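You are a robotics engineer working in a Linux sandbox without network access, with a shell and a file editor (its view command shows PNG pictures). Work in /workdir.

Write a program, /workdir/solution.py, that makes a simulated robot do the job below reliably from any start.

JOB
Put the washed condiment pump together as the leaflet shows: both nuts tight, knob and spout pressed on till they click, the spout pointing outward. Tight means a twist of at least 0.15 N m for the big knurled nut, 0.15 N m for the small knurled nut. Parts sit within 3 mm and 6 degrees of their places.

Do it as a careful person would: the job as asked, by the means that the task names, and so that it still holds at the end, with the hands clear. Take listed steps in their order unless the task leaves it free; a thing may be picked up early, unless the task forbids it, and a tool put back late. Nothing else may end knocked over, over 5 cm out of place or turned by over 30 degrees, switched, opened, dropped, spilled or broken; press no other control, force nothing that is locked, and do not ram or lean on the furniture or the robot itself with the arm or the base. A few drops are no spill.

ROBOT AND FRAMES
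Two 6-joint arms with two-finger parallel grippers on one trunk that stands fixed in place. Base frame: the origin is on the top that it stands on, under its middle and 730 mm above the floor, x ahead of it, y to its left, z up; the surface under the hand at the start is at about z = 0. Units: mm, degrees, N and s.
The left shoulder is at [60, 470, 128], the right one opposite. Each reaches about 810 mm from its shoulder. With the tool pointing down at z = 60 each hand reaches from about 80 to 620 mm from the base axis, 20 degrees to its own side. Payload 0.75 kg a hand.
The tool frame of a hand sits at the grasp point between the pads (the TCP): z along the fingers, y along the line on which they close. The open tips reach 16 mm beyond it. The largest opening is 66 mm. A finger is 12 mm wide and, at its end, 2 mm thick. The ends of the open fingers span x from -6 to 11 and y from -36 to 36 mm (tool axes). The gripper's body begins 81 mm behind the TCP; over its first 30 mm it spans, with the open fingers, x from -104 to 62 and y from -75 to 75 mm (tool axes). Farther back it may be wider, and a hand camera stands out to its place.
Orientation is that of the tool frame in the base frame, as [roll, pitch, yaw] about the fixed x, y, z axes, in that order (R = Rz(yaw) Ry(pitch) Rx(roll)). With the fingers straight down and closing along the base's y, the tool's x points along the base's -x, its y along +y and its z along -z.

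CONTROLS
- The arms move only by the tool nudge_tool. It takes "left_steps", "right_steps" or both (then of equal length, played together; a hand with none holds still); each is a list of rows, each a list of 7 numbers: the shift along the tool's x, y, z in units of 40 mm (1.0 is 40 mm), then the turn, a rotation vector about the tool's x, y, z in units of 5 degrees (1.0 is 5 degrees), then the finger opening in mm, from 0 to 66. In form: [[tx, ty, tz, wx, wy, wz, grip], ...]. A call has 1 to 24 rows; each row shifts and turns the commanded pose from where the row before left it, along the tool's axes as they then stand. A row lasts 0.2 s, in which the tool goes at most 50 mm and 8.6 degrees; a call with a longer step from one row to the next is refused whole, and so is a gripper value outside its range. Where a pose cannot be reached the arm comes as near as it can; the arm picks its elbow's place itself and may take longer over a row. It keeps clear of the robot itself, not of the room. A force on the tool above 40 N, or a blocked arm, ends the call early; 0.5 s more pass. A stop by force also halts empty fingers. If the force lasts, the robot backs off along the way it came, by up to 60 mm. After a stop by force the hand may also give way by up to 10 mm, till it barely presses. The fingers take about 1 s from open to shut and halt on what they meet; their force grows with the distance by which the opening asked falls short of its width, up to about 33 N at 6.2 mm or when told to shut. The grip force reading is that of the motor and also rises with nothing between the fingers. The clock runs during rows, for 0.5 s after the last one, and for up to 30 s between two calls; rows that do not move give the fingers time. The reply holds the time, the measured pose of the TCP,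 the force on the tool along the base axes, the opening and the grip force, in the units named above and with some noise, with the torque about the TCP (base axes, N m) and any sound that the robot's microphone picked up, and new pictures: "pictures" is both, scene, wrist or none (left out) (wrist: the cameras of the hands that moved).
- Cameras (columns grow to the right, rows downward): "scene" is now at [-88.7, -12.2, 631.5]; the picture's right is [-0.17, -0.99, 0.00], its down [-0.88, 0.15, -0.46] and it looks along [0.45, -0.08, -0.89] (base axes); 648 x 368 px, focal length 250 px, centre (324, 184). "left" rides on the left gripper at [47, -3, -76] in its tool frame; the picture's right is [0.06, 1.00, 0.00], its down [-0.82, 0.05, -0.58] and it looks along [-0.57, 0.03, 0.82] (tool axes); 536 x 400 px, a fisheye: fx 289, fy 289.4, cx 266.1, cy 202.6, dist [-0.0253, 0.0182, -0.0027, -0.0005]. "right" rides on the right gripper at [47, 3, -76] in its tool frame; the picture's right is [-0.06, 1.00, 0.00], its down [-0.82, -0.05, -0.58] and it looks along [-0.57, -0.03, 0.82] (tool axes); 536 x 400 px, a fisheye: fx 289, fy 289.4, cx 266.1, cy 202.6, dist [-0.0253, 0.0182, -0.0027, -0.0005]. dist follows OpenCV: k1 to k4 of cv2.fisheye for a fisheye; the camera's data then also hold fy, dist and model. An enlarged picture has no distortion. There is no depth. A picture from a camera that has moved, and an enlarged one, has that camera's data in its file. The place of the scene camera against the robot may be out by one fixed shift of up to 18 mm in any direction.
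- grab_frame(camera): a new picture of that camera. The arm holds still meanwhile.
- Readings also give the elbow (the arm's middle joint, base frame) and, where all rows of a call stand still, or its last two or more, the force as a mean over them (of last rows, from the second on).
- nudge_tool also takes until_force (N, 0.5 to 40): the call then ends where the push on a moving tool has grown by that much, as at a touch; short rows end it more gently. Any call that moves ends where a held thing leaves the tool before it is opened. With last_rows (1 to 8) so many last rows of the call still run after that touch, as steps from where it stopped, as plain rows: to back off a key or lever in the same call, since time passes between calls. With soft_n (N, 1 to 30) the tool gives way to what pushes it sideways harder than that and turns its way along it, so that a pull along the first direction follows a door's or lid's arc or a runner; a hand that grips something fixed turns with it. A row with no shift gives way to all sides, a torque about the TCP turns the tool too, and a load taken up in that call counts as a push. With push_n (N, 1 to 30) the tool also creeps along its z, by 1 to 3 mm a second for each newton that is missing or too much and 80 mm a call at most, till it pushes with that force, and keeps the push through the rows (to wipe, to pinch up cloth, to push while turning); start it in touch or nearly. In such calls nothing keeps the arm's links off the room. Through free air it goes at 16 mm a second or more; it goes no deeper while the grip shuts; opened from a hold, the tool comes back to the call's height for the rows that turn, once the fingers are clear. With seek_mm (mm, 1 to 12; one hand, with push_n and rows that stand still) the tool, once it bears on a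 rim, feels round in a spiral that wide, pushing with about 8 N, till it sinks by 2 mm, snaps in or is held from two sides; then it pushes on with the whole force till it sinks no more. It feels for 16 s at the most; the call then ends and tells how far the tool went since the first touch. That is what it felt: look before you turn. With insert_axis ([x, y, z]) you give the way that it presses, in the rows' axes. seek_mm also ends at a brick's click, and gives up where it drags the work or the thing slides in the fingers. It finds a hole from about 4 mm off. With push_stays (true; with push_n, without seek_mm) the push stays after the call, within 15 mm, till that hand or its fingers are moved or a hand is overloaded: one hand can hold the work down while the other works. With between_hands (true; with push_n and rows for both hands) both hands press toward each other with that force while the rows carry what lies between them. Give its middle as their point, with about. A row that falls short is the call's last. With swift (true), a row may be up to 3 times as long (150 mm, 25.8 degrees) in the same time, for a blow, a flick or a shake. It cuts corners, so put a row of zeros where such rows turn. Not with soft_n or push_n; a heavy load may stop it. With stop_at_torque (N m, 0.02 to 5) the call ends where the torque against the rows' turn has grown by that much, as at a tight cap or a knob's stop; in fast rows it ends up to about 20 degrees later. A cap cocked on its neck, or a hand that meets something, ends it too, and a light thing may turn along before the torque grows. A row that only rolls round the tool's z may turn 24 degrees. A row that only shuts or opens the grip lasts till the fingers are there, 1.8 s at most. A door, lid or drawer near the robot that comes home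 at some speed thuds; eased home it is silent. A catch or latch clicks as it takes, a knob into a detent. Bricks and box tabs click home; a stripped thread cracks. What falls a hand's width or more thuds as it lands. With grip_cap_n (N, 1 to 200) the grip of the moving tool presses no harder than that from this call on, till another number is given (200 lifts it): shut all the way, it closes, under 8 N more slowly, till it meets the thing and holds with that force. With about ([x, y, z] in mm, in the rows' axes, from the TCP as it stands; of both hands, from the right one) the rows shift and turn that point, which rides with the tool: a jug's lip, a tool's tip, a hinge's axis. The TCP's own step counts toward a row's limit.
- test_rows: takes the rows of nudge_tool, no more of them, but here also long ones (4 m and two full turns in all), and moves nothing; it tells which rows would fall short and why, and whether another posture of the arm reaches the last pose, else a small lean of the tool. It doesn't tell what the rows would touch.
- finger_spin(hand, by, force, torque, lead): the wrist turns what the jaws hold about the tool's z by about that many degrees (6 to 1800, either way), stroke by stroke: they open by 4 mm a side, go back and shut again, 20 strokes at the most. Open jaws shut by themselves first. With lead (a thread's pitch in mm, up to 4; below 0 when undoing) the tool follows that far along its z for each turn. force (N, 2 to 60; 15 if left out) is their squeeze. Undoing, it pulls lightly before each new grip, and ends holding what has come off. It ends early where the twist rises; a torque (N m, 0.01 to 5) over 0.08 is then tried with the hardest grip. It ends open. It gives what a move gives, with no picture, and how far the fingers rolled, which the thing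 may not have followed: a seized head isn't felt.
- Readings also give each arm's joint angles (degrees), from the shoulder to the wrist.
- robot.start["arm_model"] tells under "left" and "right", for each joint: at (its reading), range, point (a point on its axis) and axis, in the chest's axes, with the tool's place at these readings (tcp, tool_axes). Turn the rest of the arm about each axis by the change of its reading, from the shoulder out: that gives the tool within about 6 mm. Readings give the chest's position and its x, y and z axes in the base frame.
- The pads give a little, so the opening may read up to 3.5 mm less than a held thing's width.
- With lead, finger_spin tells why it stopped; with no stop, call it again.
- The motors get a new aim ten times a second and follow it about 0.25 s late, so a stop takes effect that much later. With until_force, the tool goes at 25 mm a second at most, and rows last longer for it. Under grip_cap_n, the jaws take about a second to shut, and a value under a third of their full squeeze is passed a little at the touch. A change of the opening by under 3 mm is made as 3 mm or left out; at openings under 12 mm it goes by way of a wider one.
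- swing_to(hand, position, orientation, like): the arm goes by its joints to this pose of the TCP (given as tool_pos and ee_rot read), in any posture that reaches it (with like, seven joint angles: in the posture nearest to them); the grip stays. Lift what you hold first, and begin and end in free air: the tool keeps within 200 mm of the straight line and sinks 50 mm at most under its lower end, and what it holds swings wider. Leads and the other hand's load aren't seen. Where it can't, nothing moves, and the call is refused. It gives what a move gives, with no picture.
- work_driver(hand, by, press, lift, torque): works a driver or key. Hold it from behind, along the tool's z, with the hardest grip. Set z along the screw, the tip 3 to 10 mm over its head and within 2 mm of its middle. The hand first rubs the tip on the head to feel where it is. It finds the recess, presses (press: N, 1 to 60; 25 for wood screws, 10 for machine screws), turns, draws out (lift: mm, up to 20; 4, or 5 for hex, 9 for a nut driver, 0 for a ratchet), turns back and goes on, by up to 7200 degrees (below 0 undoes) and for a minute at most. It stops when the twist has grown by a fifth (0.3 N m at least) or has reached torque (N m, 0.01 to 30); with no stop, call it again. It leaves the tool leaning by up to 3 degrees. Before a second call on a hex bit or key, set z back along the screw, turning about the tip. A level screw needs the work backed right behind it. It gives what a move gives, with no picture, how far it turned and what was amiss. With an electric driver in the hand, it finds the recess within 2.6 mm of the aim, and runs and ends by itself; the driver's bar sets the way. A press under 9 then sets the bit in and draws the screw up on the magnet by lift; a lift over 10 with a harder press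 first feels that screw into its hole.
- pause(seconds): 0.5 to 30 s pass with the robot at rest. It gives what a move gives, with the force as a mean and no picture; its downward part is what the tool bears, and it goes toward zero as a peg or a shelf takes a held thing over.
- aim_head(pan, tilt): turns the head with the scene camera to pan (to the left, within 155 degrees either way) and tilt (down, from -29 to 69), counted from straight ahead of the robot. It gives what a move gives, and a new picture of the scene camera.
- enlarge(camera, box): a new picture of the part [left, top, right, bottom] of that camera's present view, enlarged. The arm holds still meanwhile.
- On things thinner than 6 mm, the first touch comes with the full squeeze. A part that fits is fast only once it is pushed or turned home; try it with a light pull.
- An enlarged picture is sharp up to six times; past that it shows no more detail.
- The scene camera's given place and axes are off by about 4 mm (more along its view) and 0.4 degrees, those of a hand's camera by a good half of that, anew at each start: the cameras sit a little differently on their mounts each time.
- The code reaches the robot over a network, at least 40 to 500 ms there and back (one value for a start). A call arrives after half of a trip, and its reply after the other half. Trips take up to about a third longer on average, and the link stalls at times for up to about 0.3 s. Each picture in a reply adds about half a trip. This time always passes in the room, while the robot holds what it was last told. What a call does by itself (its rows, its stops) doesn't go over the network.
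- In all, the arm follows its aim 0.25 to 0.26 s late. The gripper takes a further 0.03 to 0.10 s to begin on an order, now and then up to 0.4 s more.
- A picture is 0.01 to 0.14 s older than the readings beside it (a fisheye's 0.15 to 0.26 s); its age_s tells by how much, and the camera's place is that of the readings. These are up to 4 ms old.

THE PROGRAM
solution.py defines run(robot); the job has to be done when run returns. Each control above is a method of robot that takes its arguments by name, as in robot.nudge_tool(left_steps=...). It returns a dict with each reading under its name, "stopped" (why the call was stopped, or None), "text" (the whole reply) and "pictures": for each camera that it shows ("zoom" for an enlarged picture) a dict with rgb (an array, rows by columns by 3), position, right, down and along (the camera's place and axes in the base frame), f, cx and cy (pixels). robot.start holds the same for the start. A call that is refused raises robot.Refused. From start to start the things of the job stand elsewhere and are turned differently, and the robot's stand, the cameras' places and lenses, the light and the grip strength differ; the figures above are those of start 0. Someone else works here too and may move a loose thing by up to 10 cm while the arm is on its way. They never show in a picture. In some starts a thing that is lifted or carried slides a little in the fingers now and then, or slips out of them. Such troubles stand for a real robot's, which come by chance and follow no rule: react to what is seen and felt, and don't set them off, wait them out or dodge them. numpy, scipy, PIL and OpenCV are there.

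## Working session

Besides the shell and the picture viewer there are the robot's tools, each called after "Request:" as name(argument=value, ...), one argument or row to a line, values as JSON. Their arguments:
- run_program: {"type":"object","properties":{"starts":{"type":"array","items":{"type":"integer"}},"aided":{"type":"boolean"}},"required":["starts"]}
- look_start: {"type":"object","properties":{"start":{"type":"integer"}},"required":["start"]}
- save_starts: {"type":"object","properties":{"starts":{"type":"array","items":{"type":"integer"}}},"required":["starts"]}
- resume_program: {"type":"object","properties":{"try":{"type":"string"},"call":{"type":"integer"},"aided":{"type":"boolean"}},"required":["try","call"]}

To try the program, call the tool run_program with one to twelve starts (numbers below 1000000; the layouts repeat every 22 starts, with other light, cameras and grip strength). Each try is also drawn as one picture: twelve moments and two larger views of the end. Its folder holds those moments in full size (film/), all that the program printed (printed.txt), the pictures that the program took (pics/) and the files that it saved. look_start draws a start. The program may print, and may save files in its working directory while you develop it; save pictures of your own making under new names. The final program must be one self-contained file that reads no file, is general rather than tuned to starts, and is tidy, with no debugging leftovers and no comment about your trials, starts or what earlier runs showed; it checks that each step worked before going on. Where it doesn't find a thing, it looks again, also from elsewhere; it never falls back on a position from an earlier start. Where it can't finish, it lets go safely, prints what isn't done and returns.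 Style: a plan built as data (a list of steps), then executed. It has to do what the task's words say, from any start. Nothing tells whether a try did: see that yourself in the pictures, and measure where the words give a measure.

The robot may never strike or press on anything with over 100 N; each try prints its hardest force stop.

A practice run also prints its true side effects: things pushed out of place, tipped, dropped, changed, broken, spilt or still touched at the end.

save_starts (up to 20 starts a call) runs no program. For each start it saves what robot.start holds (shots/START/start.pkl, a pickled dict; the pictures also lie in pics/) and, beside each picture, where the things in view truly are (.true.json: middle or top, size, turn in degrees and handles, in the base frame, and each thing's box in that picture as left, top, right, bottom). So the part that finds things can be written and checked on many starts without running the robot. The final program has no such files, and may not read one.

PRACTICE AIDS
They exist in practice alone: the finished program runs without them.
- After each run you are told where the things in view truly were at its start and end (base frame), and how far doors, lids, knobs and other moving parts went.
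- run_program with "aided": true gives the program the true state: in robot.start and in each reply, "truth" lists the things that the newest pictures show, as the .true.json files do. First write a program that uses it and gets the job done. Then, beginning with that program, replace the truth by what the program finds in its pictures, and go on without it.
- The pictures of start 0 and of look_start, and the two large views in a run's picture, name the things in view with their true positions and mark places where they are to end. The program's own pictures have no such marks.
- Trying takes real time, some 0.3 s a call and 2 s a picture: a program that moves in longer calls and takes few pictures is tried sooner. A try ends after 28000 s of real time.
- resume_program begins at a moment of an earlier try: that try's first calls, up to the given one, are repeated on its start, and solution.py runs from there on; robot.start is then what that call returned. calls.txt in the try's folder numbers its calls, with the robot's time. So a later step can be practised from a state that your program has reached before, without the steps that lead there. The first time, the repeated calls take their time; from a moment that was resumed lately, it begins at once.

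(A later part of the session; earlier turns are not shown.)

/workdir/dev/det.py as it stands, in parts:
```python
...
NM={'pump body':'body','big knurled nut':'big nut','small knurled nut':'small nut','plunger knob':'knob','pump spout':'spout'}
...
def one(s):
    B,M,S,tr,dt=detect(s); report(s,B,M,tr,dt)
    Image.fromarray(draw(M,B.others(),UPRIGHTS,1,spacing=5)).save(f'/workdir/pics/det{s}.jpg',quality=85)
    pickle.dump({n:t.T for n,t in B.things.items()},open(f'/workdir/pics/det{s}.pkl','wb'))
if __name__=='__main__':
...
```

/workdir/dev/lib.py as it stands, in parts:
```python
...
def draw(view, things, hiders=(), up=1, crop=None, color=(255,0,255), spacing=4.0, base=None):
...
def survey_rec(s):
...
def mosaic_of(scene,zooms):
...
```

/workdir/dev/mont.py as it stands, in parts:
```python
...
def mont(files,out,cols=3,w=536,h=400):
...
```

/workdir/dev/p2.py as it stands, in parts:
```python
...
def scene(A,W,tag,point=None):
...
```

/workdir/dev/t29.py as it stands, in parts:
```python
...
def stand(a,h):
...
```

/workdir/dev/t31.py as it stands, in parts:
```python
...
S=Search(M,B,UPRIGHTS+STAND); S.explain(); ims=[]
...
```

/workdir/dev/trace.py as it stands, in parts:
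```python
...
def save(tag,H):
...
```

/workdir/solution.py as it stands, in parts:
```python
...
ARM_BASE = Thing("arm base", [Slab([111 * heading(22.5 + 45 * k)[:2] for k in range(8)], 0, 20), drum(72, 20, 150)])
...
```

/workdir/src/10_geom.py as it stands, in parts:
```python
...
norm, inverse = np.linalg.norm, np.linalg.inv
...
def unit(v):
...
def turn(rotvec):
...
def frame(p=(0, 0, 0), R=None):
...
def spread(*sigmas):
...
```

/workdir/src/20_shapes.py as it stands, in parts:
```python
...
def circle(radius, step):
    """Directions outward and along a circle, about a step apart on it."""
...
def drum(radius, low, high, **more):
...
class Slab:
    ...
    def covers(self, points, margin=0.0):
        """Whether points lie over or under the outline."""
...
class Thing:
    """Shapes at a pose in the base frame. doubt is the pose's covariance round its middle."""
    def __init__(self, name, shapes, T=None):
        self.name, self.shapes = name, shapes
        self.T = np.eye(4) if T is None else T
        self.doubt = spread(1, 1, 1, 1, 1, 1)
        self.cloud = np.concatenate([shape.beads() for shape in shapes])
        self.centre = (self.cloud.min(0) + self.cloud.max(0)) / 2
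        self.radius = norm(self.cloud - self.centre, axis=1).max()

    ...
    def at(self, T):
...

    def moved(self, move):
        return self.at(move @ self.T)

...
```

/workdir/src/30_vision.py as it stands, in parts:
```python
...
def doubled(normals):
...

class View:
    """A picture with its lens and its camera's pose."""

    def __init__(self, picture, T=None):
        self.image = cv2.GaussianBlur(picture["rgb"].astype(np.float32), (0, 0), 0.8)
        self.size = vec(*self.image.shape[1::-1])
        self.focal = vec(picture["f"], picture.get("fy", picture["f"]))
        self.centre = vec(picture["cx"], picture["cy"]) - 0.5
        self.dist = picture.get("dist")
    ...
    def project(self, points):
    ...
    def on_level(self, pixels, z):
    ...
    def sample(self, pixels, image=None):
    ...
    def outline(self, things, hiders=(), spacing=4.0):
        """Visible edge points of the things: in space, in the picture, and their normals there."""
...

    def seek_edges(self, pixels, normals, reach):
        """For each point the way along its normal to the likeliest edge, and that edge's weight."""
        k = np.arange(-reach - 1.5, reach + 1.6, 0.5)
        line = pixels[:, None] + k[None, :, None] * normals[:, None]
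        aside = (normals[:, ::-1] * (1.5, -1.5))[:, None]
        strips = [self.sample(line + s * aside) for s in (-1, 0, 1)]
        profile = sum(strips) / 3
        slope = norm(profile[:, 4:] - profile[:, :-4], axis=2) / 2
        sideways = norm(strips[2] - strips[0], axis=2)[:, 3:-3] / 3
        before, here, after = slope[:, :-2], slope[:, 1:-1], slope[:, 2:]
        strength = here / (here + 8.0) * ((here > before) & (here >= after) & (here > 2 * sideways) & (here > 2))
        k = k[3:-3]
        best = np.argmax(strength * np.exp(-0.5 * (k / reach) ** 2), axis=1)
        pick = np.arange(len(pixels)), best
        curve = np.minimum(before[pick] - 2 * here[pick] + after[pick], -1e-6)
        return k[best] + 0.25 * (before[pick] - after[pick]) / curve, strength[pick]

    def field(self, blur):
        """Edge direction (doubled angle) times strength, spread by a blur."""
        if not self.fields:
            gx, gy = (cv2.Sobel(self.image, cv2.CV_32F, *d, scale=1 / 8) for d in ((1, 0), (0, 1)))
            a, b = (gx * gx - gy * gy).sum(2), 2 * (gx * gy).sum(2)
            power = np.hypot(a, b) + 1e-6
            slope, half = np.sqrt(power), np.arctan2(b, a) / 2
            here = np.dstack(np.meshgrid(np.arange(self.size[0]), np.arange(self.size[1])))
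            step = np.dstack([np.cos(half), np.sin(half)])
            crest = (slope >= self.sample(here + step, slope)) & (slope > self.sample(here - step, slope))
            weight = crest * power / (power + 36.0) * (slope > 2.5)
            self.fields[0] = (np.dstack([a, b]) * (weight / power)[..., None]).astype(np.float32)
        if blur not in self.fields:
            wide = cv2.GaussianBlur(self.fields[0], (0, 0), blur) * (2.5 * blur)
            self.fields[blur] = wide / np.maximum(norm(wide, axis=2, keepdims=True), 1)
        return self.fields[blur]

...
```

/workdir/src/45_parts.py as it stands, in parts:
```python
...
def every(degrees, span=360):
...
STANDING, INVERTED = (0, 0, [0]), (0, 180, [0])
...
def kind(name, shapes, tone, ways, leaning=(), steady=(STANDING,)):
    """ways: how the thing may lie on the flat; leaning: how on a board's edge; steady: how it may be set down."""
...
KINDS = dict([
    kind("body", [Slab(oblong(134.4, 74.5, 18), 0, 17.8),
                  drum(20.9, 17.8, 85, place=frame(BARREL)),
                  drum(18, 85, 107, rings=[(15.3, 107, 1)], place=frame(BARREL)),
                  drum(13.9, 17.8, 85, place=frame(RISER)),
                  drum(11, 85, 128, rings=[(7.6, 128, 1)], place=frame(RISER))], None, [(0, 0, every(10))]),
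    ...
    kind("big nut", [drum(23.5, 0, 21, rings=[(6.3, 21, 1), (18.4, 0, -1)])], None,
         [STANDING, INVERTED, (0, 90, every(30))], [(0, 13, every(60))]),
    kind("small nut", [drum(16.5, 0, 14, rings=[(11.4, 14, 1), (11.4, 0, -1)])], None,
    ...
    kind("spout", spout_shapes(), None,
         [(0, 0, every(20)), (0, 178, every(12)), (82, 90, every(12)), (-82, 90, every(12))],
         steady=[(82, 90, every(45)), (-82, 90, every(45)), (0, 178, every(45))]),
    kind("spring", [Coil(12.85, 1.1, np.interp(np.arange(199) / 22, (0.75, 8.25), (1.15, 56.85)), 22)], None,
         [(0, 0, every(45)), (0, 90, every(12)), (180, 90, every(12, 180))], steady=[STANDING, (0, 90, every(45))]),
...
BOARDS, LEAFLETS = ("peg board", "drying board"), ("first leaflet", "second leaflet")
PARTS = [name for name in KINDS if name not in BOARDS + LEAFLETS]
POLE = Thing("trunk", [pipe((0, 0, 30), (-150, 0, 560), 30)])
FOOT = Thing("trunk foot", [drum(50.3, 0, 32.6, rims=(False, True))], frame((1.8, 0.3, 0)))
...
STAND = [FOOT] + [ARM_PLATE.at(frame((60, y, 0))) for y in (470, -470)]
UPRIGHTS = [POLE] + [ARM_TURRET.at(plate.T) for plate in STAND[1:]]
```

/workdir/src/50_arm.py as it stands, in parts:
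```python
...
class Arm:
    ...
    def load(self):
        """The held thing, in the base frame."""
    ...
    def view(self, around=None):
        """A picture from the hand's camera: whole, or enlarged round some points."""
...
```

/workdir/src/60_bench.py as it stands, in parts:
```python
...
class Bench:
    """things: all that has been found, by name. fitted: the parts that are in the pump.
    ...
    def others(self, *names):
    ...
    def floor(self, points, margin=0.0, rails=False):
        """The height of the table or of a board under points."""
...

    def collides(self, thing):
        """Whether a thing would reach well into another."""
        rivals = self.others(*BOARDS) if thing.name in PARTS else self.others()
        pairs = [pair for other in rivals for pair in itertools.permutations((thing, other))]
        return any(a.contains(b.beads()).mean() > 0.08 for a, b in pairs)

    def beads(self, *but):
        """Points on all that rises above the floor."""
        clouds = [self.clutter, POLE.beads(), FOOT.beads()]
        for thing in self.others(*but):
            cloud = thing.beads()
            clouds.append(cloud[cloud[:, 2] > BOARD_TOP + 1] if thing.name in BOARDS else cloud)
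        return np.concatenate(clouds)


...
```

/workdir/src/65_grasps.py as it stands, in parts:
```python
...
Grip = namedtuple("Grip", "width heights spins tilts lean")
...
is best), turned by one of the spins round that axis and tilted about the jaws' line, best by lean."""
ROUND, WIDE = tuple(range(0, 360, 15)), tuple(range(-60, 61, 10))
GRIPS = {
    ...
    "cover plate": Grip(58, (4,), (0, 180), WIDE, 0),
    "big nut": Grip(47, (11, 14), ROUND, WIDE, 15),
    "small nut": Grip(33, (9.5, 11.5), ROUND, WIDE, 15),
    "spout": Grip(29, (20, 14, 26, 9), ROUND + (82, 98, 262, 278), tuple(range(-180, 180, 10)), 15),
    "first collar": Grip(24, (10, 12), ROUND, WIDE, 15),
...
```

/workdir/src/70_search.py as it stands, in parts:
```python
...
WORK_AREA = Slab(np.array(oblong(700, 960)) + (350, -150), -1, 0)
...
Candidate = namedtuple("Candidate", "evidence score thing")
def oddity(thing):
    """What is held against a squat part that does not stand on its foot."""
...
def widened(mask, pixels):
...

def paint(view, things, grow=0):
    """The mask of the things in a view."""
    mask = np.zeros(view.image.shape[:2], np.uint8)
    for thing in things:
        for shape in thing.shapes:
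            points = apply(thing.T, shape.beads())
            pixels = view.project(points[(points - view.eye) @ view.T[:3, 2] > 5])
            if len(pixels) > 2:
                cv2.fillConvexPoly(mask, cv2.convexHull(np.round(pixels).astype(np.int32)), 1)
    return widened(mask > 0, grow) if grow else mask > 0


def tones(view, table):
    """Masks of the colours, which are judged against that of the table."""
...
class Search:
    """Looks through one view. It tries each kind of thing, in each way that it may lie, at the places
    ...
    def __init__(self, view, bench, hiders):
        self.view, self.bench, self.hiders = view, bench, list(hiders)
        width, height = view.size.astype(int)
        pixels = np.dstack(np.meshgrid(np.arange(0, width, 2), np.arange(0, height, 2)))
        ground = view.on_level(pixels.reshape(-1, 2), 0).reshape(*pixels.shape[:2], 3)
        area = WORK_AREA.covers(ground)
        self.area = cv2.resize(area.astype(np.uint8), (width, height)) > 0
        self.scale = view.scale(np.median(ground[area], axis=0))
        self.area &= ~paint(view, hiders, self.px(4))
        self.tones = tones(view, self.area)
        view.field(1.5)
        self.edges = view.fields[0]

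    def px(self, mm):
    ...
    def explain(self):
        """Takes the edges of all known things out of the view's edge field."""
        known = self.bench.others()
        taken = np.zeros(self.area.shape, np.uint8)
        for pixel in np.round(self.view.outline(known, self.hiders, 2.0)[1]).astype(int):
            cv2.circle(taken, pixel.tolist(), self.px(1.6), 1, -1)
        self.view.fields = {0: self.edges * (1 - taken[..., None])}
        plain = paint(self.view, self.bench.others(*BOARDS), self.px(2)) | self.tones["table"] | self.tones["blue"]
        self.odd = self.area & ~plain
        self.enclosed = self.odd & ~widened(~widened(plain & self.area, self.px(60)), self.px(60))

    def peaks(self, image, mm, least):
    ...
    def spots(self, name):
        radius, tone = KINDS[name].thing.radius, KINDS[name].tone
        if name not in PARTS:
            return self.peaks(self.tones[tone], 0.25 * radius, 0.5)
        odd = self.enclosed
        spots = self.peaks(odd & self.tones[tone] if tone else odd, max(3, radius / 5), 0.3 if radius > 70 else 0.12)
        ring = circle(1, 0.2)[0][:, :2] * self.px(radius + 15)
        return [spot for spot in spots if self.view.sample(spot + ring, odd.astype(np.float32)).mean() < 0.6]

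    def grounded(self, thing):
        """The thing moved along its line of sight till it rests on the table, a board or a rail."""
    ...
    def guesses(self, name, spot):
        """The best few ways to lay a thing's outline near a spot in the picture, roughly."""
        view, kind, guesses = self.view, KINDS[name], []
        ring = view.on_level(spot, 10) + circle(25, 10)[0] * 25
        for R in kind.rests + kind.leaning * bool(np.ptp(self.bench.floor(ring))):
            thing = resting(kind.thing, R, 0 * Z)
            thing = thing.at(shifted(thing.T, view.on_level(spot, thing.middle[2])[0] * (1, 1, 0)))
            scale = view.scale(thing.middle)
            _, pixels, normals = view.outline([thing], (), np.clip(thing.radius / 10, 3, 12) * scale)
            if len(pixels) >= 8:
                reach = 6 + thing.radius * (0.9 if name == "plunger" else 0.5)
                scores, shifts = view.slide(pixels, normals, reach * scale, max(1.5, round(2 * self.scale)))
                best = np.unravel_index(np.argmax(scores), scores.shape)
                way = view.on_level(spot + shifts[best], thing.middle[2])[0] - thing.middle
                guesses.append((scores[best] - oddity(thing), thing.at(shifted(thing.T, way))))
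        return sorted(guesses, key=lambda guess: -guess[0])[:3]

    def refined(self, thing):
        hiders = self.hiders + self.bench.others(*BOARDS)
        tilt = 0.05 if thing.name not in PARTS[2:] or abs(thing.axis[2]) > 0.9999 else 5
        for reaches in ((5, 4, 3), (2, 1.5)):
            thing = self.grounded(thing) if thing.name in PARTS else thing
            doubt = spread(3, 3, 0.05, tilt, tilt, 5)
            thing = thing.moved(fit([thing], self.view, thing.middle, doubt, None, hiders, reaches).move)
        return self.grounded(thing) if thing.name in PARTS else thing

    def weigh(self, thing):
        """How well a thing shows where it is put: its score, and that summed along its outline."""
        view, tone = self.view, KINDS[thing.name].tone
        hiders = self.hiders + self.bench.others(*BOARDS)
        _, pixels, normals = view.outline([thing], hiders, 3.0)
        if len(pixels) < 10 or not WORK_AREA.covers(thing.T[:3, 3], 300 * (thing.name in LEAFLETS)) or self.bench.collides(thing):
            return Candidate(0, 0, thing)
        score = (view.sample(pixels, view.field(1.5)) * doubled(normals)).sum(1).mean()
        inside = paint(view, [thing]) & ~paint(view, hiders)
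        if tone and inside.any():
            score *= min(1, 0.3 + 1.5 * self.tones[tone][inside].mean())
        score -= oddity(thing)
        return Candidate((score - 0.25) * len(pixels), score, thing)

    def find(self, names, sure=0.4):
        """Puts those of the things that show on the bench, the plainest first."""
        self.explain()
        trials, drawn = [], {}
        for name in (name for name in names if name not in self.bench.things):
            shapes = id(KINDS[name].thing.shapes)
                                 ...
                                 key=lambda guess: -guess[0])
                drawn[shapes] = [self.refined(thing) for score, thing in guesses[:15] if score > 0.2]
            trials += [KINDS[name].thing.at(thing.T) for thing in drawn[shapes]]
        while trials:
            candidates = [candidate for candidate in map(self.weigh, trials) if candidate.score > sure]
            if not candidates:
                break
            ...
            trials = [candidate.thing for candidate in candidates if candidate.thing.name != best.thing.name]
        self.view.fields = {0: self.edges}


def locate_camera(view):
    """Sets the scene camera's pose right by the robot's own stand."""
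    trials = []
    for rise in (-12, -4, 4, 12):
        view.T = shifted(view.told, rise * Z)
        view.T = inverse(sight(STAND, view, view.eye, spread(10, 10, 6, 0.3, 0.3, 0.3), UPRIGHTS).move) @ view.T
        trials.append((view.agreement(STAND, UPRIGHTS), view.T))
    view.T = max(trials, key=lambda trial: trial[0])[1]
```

View /workdir/pics/a.png

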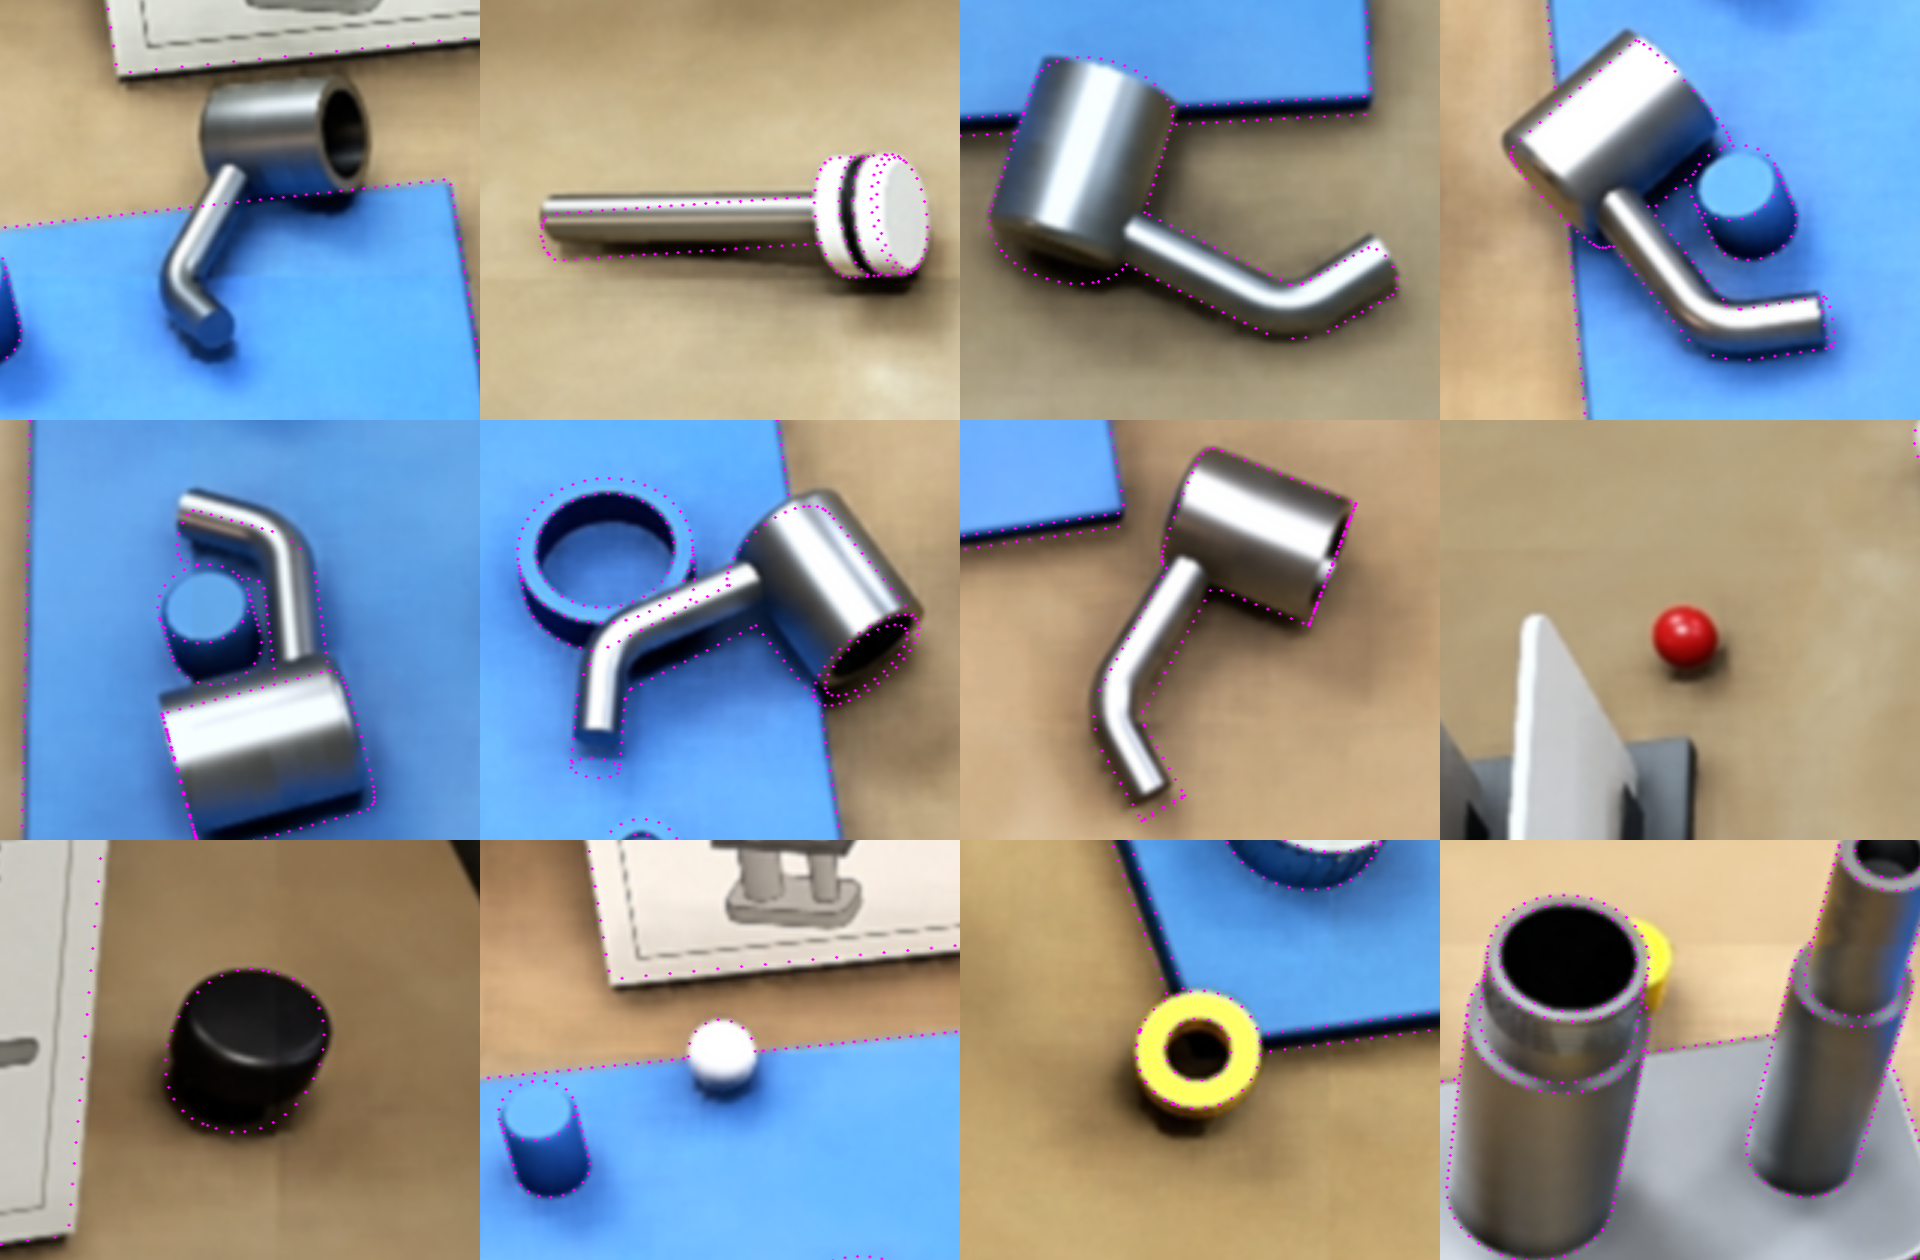

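```bash
cd /workdir; python - <<'E'
import re
p='src/70_search.py'; s=open(p).read()
s=s.replace('''def paint(view, things, grow=0):''','''def opened(mask, pixels):
    """What is left of a mask where discs of this radius fit into it."""
    return widened(~widened(~mask, pixels), pixels)


def paint(view, things, grow=0):''')
s=s.replace('''        self.tones = tones(view, self.area)
        view.field(1.5)''','''        bare = self.area & ~paint(view, bench.others())
        self.tones = tones(view, bare if bare.any() else self.area)
        self.plain = self.tones["table"] | self.tones["blue"] | opened(self.tones["white"], self.px(35))
        view.field(1.5)''')
s=s.replace('''        plain = paint(self.view, self.bench.others(*BOARDS), self.px(2)) | self.tones["table"] | self.tones["blue"]
        self.odd = self.area & ~plain
        self.enclosed = self.odd & ~widened(~widened(plain & self.area, self.px(60)), self.px(60))
''','''        plain = self.plain | paint(self.view, self.bench.others(*BOARDS), self.px(2))
        self.odd = self.area & ~plain
        self.enclosed = self.odd & ~opened(~(plain & self.area), self.px(60))

    def share(self, mask, pixels):
        """Which of the places in the picture lie on a mask."""
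        return self.view.sample(pixels, mask.view(np.uint8)) > 0
''')
s=s.replace('''if self.view.sample(spot + ring, odd.astype(np.float32)).mean() < 0.6]''','''if self.share(odd, spot + ring).mean() < 0.6]''')
s=s.replace('''        ring = view.on_level(spot, 10) + circle(25, 10)[0] * 25
        for R in kind.rests + kind.leaning * bool(np.ptp(self.bench.floor(ring))):''','''        for R in kind.rests + kind.leaning * self.bench.uneven(view.on_level(spot, 10)[0], kind.thing.radius + 8):''')
s=s.replace('''        return self.grounded(thing) if thing.name in PARTS else thing

    def weigh''','''        if thing.name in PARTS:
            thing = self.grounded(thing)
            depth = np.r_[unit(thing.middle - self.view.eye), 0 * Z] * self.bench.uneven(thing.middle, thing.radius + 8)
            thing.doubt = spread(1, 1, 2 * (tilt > 1), 1.5 * tilt, 1.5 * tilt, 3) + 25 * np.outer(depth, depth)
        return thing

    def weigh''')
old=s[s.index('        if len(pixels) < 10 or not WORK_AREA'):s.index('    def find(self, names')]
new='''        if thing.name in BOARDS and len(pixels):
            bare = np.any([self.share(self.tones[tone], pixels + side * normals) for side in (-3, 3)], axis=0)
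            pixels, normals = pixels[bare], normals[bare]
        in_area = WORK_AREA.covers(thing.T[:3, 3], 300 * (thing.name in LEAFLETS))
        if len(pixels) < 10 or not in_area or self.bench.collides(thing):
            return Candidate(0, 0, thing)
        score = (view.sample(pixels, view.field(1.5)) * doubled(normals)).sum(1).mean()
        middle = pixels.mean(0)
        if tone:
            inside = paint(view, [thing]) & ~paint(view, hiders)
            score *= min(1, 0.3 + 1.5 * self.tones[tone][inside].sum() / max(inside.sum(), 1))
        if thing.name in PARTS:
            rim = pixels[ConvexHull(pixels, qhull_options="QJ").vertices]
            score *= min(1, 1.2 - 0.7 * self.share(self.odd, rim + self.px(6) * unit(rim - middle)).mean())
        score -= oddity(thing)
        return Candidate((score - 0.25) * len(pixels), score, thing)

'''
s=s.replace(old,new)
s=s.replace('''                drawn[shapes] = [self.refined(thing) for score, thing in guesses[:15] if score > 0.2]
            trials += [KINDS[name].thing.at(thing.T) for thing in drawn[shapes]]''','''                drawn[shapes] = [self.refined(thing) for score, thing in guesses[:15] if score > 0.2]
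                if name in BOARDS:
                    drawn[shapes] += [thing.at(thing.T @ frame(R=turn(180 * Z))) for thing in drawn[shapes]]
            trials += [thing.named(name) for thing in drawn[shapes]]''')
s=s.replace('''        self.view.fields = {0: self.edges}


def locate_camera''','''        self.view.fields = {0: self.edges}

    def clutter(self):
        """Points that fill the space where large unknown things may stand."""
        labels, count = ndimage.label(opened(self.odd, self.px(5)))
        large = np.bincount(labels.ravel()) * (np.arange(count + 1) > 0) > self.px(60) ** 2
        solid = ~opened(~large[labels], self.px(6))
        corners = WORK_AREA.corners
        ground = np.array(list(itertools.product(*map(np.arange, corners.min(0)[:2], corners.max(0)[:2], (8, 8)), [0])))
        points = []
        for height in range(0, 80, 8):
            ground = ground[self.share(solid, self.view.project(ground + height * Z))] if len(ground) else ground
            points.append(ground + height * Z)
        return np.concatenate(points[1:])


def mosaic(link, scene):
    """The middle of the scene camera's picture, put together from nine enlarged ones."""
    width, height, rows, tiles = 162, 92, [], []
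    for top in 40 + height * np.arange(3):
        rows.append([])
        for left in 110 + width * np.arange(3):
            box = [int(edge) for edge in (left, top, left + width, top + height)]
            tiles.append(link("enlarge", camera="scene", box=box)["pictures"]["zoom"])
            whole = scene["rgb"][top:top + height, left:left + width].astype(float)
            small = cv2.resize(tiles[-1]["rgb"], (width, height), interpolation=cv2.INTER_AREA)
            fair = (whole.max(2) < 240) & (whole.min(2) > 30)
            gain = np.median(whole[fair] / np.maximum(small[fair], 1), axis=0) if fair.any() else 1
            rows[-1].append(np.clip(tiles[-1]["rgb"] * gain, 0, 255))
    return {**tiles[0], "rgb": np.vstack([np.hstack(row) for row in rows])}


def locate_camera''')
open(p,'w').write(s)

p='src/20_shapes.py'; s=open(p).read()
s=s.replace('''    def moved(self, move):''','''    def named(self, name):
        other = copy.copy(self)
        other.name = name
        return other

    def moved(self, move):''')
s=s.replace("self.doubt = spread(1, 1, 1, 1, 1, 1)","self.doubt = np.zeros((6, 6))")
open(p,'w').write(s)

p='src/60_bench.py'; s=open(p).read()
s=s.replace('''    def collides(self, thing):''','''    def uneven(self, point, radius):
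        """Whether a board's edge runs near a point."""
        return bool(np.ptp(self.floor(point + circle(radius, 10)[0] * radius)))

    def collides(self, thing):''')
s=s.replace("clouds = [self.clutter, POLE.beads(), FOOT.beads()]","clouds = [self.clutter] + [thing.beads() for thing in (POLE, FOOT, ARM_BASE)]")
open(p,'w').write(s)

p='src/45_parts.py'; s=open(p).read()
s=s.replace('''         [(0, 0, every(20)), (0, 178, every(12)), (82, 90, every(12)), (-82, 90, every(12))],
         steady=[''','''         [(0, 0, every(20)), (0, 178, every(12)), (82, 90, every(12)), (-82, 90, every(12))],
         [(side * spin, pitch, every(12)) for side in (1, -1) for spin, pitch in ((86, 76), (86, 108), (97, 90))],
         [''')
s=s.replace('''[STANDING, INVERTED, (0, 90, every(30))], [(0, 13, every(60))]),''','''[STANDING, INVERTED, (0, 90, every(30))], [(0, 13, every(60))], [STANDING, (0, 90, every(45))]),''')
s=s.replace('''UPRIGHTS = [POLE]''','''ARM_BASE = Thing("arm base", [drum(105, 0, 6), drum(72, 6, 80)], STAND[2].T)
UPRIGHTS = [POLE]''')
open(p,'w').write(s)
p='src/65_grasps.py'; s=open(p).read()
s=s.replace('''ROUND, WIDE = tuple(range(0, 360, 15)), tuple(range(-60, 61, 10))''','''ROUND, WIDE, ANY = tuple(range(0, 360, 15)), tuple(range(-60, 61, 10)), tuple(range(-180, 180, 10))''')
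s=s.replace('tuple(range(-180, 180, 10)), 15','ANY, 15').replace('"big nut": Grip(47, (11, 14), ROUND, WIDE, 15)','"big nut": Grip(47, (11, 14, 7), ROUND, ANY, 15)')
open(p,'w').write(s)
p='dev/det.py'; s=open(p).read()
s=s.replace("    Image.fromarray(draw(M,B.others(),UPRIGHTS,1,spacing=5)).save(","    im=draw(M,B.others(),UPRIGHTS,1,spacing=5); C=S.clutter()\n    for c,p in zip(C,M.project(C*(1,1,0))): cv2.circle(im,(int(p[0]),int(p[1])),3,(0,int(255-3*c[2]),int(3*c[2])),-1)\n    Image.fromarray(im).save(")
open(p,'w').write(s)
E
cd dev; export OMP_NUM_THREADS=1 OPENBLAS_NUM_THREADS=1; time python det.py 1 17 9 12 2 7 10 14; python t31.py 12 'outlet ball'
```

```text
17 [ 5.  3. 11. 11.] spout [-4. -1.  3.] tilt 85/92 a0.63
1 [ 5.  3.  9. 13.] big nut MISSING
9 [ 5.  3.  8. 12.] plunger [-7. -2.  3.] tilt 99/96 a0.66
12 [ 6.  3.  7. 13.] outlet ball MISSING; knob [-1.  4.  3.] tilt 59/0 a0.70; spout [-7. -3.  1.] tilt 88/92 a0.60
7 [6. 3. 9. 9.] spout [-6. -4.  3.] tilt 94/92 a0.63
2 [ 6.  2.  8. 12.] knob MISSING
10 [ 5.  2. 10. 11.] inlet ball [ 7.  0. -8.] tilt 0/0 a0.65; leaflet [ 493. -153.    0.] 0.66
14 [ 6.  2.  9. 12.] spout [ 1. -1. -5.] tilt 78/79 a0.68
outlet ball [([405.0, 203.0, 7.0], 0)]
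   [438 393] 0.80 [402. 202.   7.] 0 -> [401. 201.   7.] 0 ev 3 sc 0.38
real	1m58.111s
user	3m45.509s
sys	0m1.492s
```

```bash
cd /workdir/dev; export OMP_NUM_THREADS=1 OPENBLAS_NUM_THREADS=1; python t31.py 2 knob; cp ../pics/a.png ../pics/b.png; python t31.py 1 'big nut'; python t31.py 12 'outlet ball' knob; python mont.py ../pics/c.png 1 ../pics/a.png ../pics/b.png
```

```text
knob [([210.0, -313.0, 19.0], 98)]
   [1245  547] 0.47 [ 197. -313.   16.] 58 -> [ 196. -314.   17.] 60 ev -9 sc 0.16
   [1245  547] 0.46 [ 205. -311.   13.] 0 -> [ 206. -312.   13.] 0 ev 5 sc 0.32
   [1245  547] 0.42 [ 206. -312.   19.] 90 -> [ 207. -312.   19.] 90 ev 3 sc 0.29
   [1273  547] 0.48 [ 196. -314.   16.] 58 -> [ 196. -314.   17.] 61 ev -9 sc 0.16
   [1273  547] 0.46 [ 205. -312.   13.] 0 -> [ 206. -312.   13.] 0 ev 5 sc 0.32
   [1273  547] 0.40 [ 206. -311.   19.] 90 -> [ 205. -312.   20.] 94 ev -0 sc 0.25
big nut [([215.0, -498.0, 16.0], 13)]
   [1575  537] 0.18 [ 178. -527.   10.] 0 -> [ 178. -527.   11.] 0 ev -8 sc 0.16
   [1575  537] 0.16 [ 167. -540.   23.] 90 -> [ 170. -540.   24.] 86 ev -27 sc 0.02
   [1575  537] 0.14 [ 167. -540.   23.] 90 -> [ 170. -540.   24.] 94 ev -23 sc 0.00
outlet ball [([405.0, 203.0, 7.0], 0)]
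   [438 393] 0.80 [402. 202.   7.] 0 -> [401. 201.   7.] 0 ev 3 sc 0.38
knob [([566.0, -432.0, 13.0], 0)]
   [1291  121] 0.74 [ 564. -428.   16.] 58 -> [ 565. -428.   16.] 59 ev 16 sc 0.55
   [1291  121] 0.71 [ 560. -432.   16.] 58 -> [ 561. -433.   17.] 63 ev 16 sc 0.54
   [1291  121] 0.70 [ 564. -431.   16.] 58 -> [ 563. -430.   17.] 60 ev 9 sc 0.44
```

View /workdir/pics/c.png

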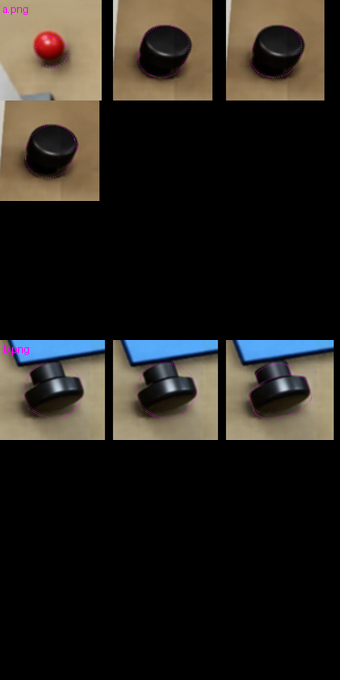

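```bash
cd /workdir; cp src/30_vision.py dev/30_vision_old.txt; python - <<'E'
p='src/30_vision.py'; s=open(p).read()
old=s[s.index('    def seek_edges'):s.index('        if blur not in self.fields:')]
new='''    def seek_edges(self, pixels, normals, reach):
        """For each point the way along its normal to the likeliest edge, and that edge's weight."""
        k = np.arange(-reach - 4, reach + 4.1, 0.5)
        line = pixels[:, None] + k[None, :, None] * normals[:, None]
        aside = (normals[:, ::-1] * (1.5, -1.5))[:, None]
        strips = [self.sample(line + s * aside) for s in (-1, 0, 1)]
        profile = sum(strips) / 3
        slope = norm(profile[:, 9:-5] - profile[:, 5:-9], axis=2) / 2
        broad = norm(profile[:, 16:] - profile[:, :-16], axis=2) / 8
        sideways = norm(strips[2] - strips[0], axis=2)[:, 8:-8] / 3
        before, here, after = slope[:, :-2], slope[:, 1:-1], slope[:, 2:]
        sharp = sharpness(here, broad)
        strength = sharp / (sharp + 8.0) * ((here > before) & (here >= after) & (here > 2 * sideways) & (here > 2))
        k = k[8:-8]
        best = np.argmax(strength * np.exp(-0.5 * (k / reach) ** 2), axis=1)
        pick = np.arange(len(pixels)), best
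        curve = np.minimum(before[pick] - 2 * here[pick] + after[pick], -1e-6)
        return k[best] + 0.25 * (before[pick] - after[pick]) / curve, strength[pick]

    def field(self, blur):
        """Edge direction (doubled angle) times strength, spread by a blur."""
        if not self.fields:
            a, b = gradient(self.image)
            power = np.hypot(a, b) + 1e-6
            slope, half = np.sqrt(power), np.arctan2(b, a) / 2
            here = np.dstack(np.meshgrid(np.arange(self.size[0]), np.arange(self.size[1])))
            step = np.dstack([np.cos(half), np.sin(half)])
            crest = (slope >= self.sample(here + step, slope)) & (slope > self.sample(here - step, slope))
            sharp = sharpness(slope, np.sqrt(np.hypot(*gradient(cv2.GaussianBlur(self.image, (0, 0), 2.8)))))
            weight = crest * sharp ** 2 / (sharp ** 2 + 36.0) * (slope > 2.5)
            self.fields[0] = (np.dstack([a, b]) * (weight / power)[..., None]).astype(np.float32)
'''
s=s.replace(old,new)
s=s.replace('''class View:''','''def gradient(image):
    """The squared slope of a colour picture, as the two parts of a vector at the doubled angle."""
    gx, gy = (cv2.Sobel(image, cv2.CV_32F, *d, scale=1 / 8) for d in ((1, 0), (0, 1)))
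    return (gx * gx - gy * gy).sum(2), 2 * (gx * gy).sum(2)


def sharpness(slope, broad):
    """A slope, less what is left of it on a broader scale: a shadow's soft edge counts for little."""
    return np.clip(2.2 * (slope - 1.1 * broad), 0, slope)


class View:''')
open(p,'w').write(s)
E
cd dev; export OMP_NUM_THREADS=1 OPENBLAS_NUM_THREADS=1; time python det.py 1 17 9 12 2 7 10 14 6 18
```

```text
1 [ 6.  2.  9. 13.] big nut MISSING
17 [ 6.  3. 11. 11.] spout [-2.  0.  2.] tilt 80/92 a0.63
9 [ 5.  2.  9. 11.] plunger [-7. -2.  2.] tilt 99/96 a0.64; spout [-10.  -3.   7.] tilt 111/111 a0.59
12 [ 6.  2.  8. 12.] outlet ball MISSING; knob [-5. -0.  4.] tilt 60/0 a0.64; spout [-7.  0.  4.] tilt 87/92 a0.57
7 [5. 2. 8. 8.] spout [-4. -3.  3.] tilt 92/92 a0.67
2 [ 5.  2.  7. 13.] drying board [ 4. -0.  0.] tilt 0/0 a0.38
10 [ 5.  2. 10. 12.] inlet ball [ 7.  1. -8.] tilt 0/0 a0.65; leaflet [ 493. -153.    0.] 0.64
14 [ 6.  2. 10. 14.] spout [ 1. -1. -5.] tilt 78/79 a0.68
18 [ 6.  2.  9. 10.] second collar [0. 1. 1.] tilt 35/28 a0.95
6 [ 5.  3. 10. 14.] spring [-4. -1. -0.] tilt 0/0 a0.60
real	2m26.235s
user	4m44.984s
sys	0m2.794s
```

```bash
cd /workdir; python - <<'E'
p='src/70_search.py'; s=open(p).read()
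s=s.replace('''            bare = np.any([self.share(self.tones[tone], pixels + side * normals) for side in (-3, 3)], axis=0)''','''            bare = np.any([self.share(self.plain, pixels + side * normals) for side in (-3, 3)], axis=0)''')
open(p,'w').write(s)
E
cd dev; cat > t33.py <<'E'
from det import *
s=int(sys.argv[1]); n=sys.argv[2]
sc,zs,tr=survey_rec(s); V=View(sc); locate_camera(V); M=View(mosaic_of(sc,zs),V.T); B=Bench()
B.things={k:KINDS[k].thing.at(T) for k,T in pickle.load(open(f'/workdir/pics/det{s}.pkl','rb')).items() if k!=n}
S=Search(M,B,UPRIGHTS+STAND); S.explain(); ims=[]
o=[o for o in tr if NM.get(o['name'],o['name'])==n][0]; c=np.array(o['centre'],float); p=M.project(c)[0].astype(int); r=int(sys.argv[3]); up=int(400/r/2)
def crop(im): return cv2.resize(im[p[1]-r:p[1]+r,p[0]-r:p[0]+r].astype(np.uint8),None,fx=up,fy=up,interpolation=cv2.INTER_NEAREST)
def over(t,im):
    im=crop(im).copy()
    for q in M.outline([t],(),2)[1]: cv2.circle(im,tuple(((q-p+r+.5)*up).astype(int).tolist()),2,(255,0,255),-1)
    return im
E=np.repeat(np.clip(norm(S.edges,axis=2)*255,0,255)[...,None],3,2)
ims+=[crop(np.dstack([S.odd*255,S.enclosed*255,S.plain*255]))]
for q in S.spots(n):
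    if norm(q-p)<60:
        for g,t in S.guesses(n,q)[:1]: u=S.refined(t); print(q-p,g,t.middle,u.middle,S.weigh(u)[:2]); ims+=[over(t,M.image),over(u,M.image),over(u,E)]
mont(ims[:4],'/workdir/pics/'+sys.argv[4],4,400,400)
E
export OMP_NUM_THREADS=1 OPENBLAS_NUM_THREADS=1; python t33.py 12 'outlet ball' 20 a1.png & python t33.py 1 'big nut' 66 a2.png; wait; python t33.py 9 plunger 66 a3.png & python t33.py 12 spout 50 a4.png; wait; python - <<'E'
from PIL import Image
im=Image.new('RGB',(1600,1600))
for i in range(4): im.paste(Image.open(f'/workdir/pics/a{i+1}.png'),(0,400*i))
im.save('/workdir/pics/a.png')
E
```

```text
[-1 -2] 0.7737030386924744 [401.93 201.73   7.  ] [400.02 202.44   7.  ] (np.float64(1.6052053666358912), np.float64(0.33026026833179456))
[51  1] 0.7186926 [470.76 202.27  11.03] [467.47 200.37  13.46] (np.float64(74.3843777891951), np.float64(0.6200715312895279))
[ 6 35] 0.63469625 [273.73  58.59  10.76] [267.37  56.36  19.48] (np.float32(43.746696), np.float32(0.53223675))
```

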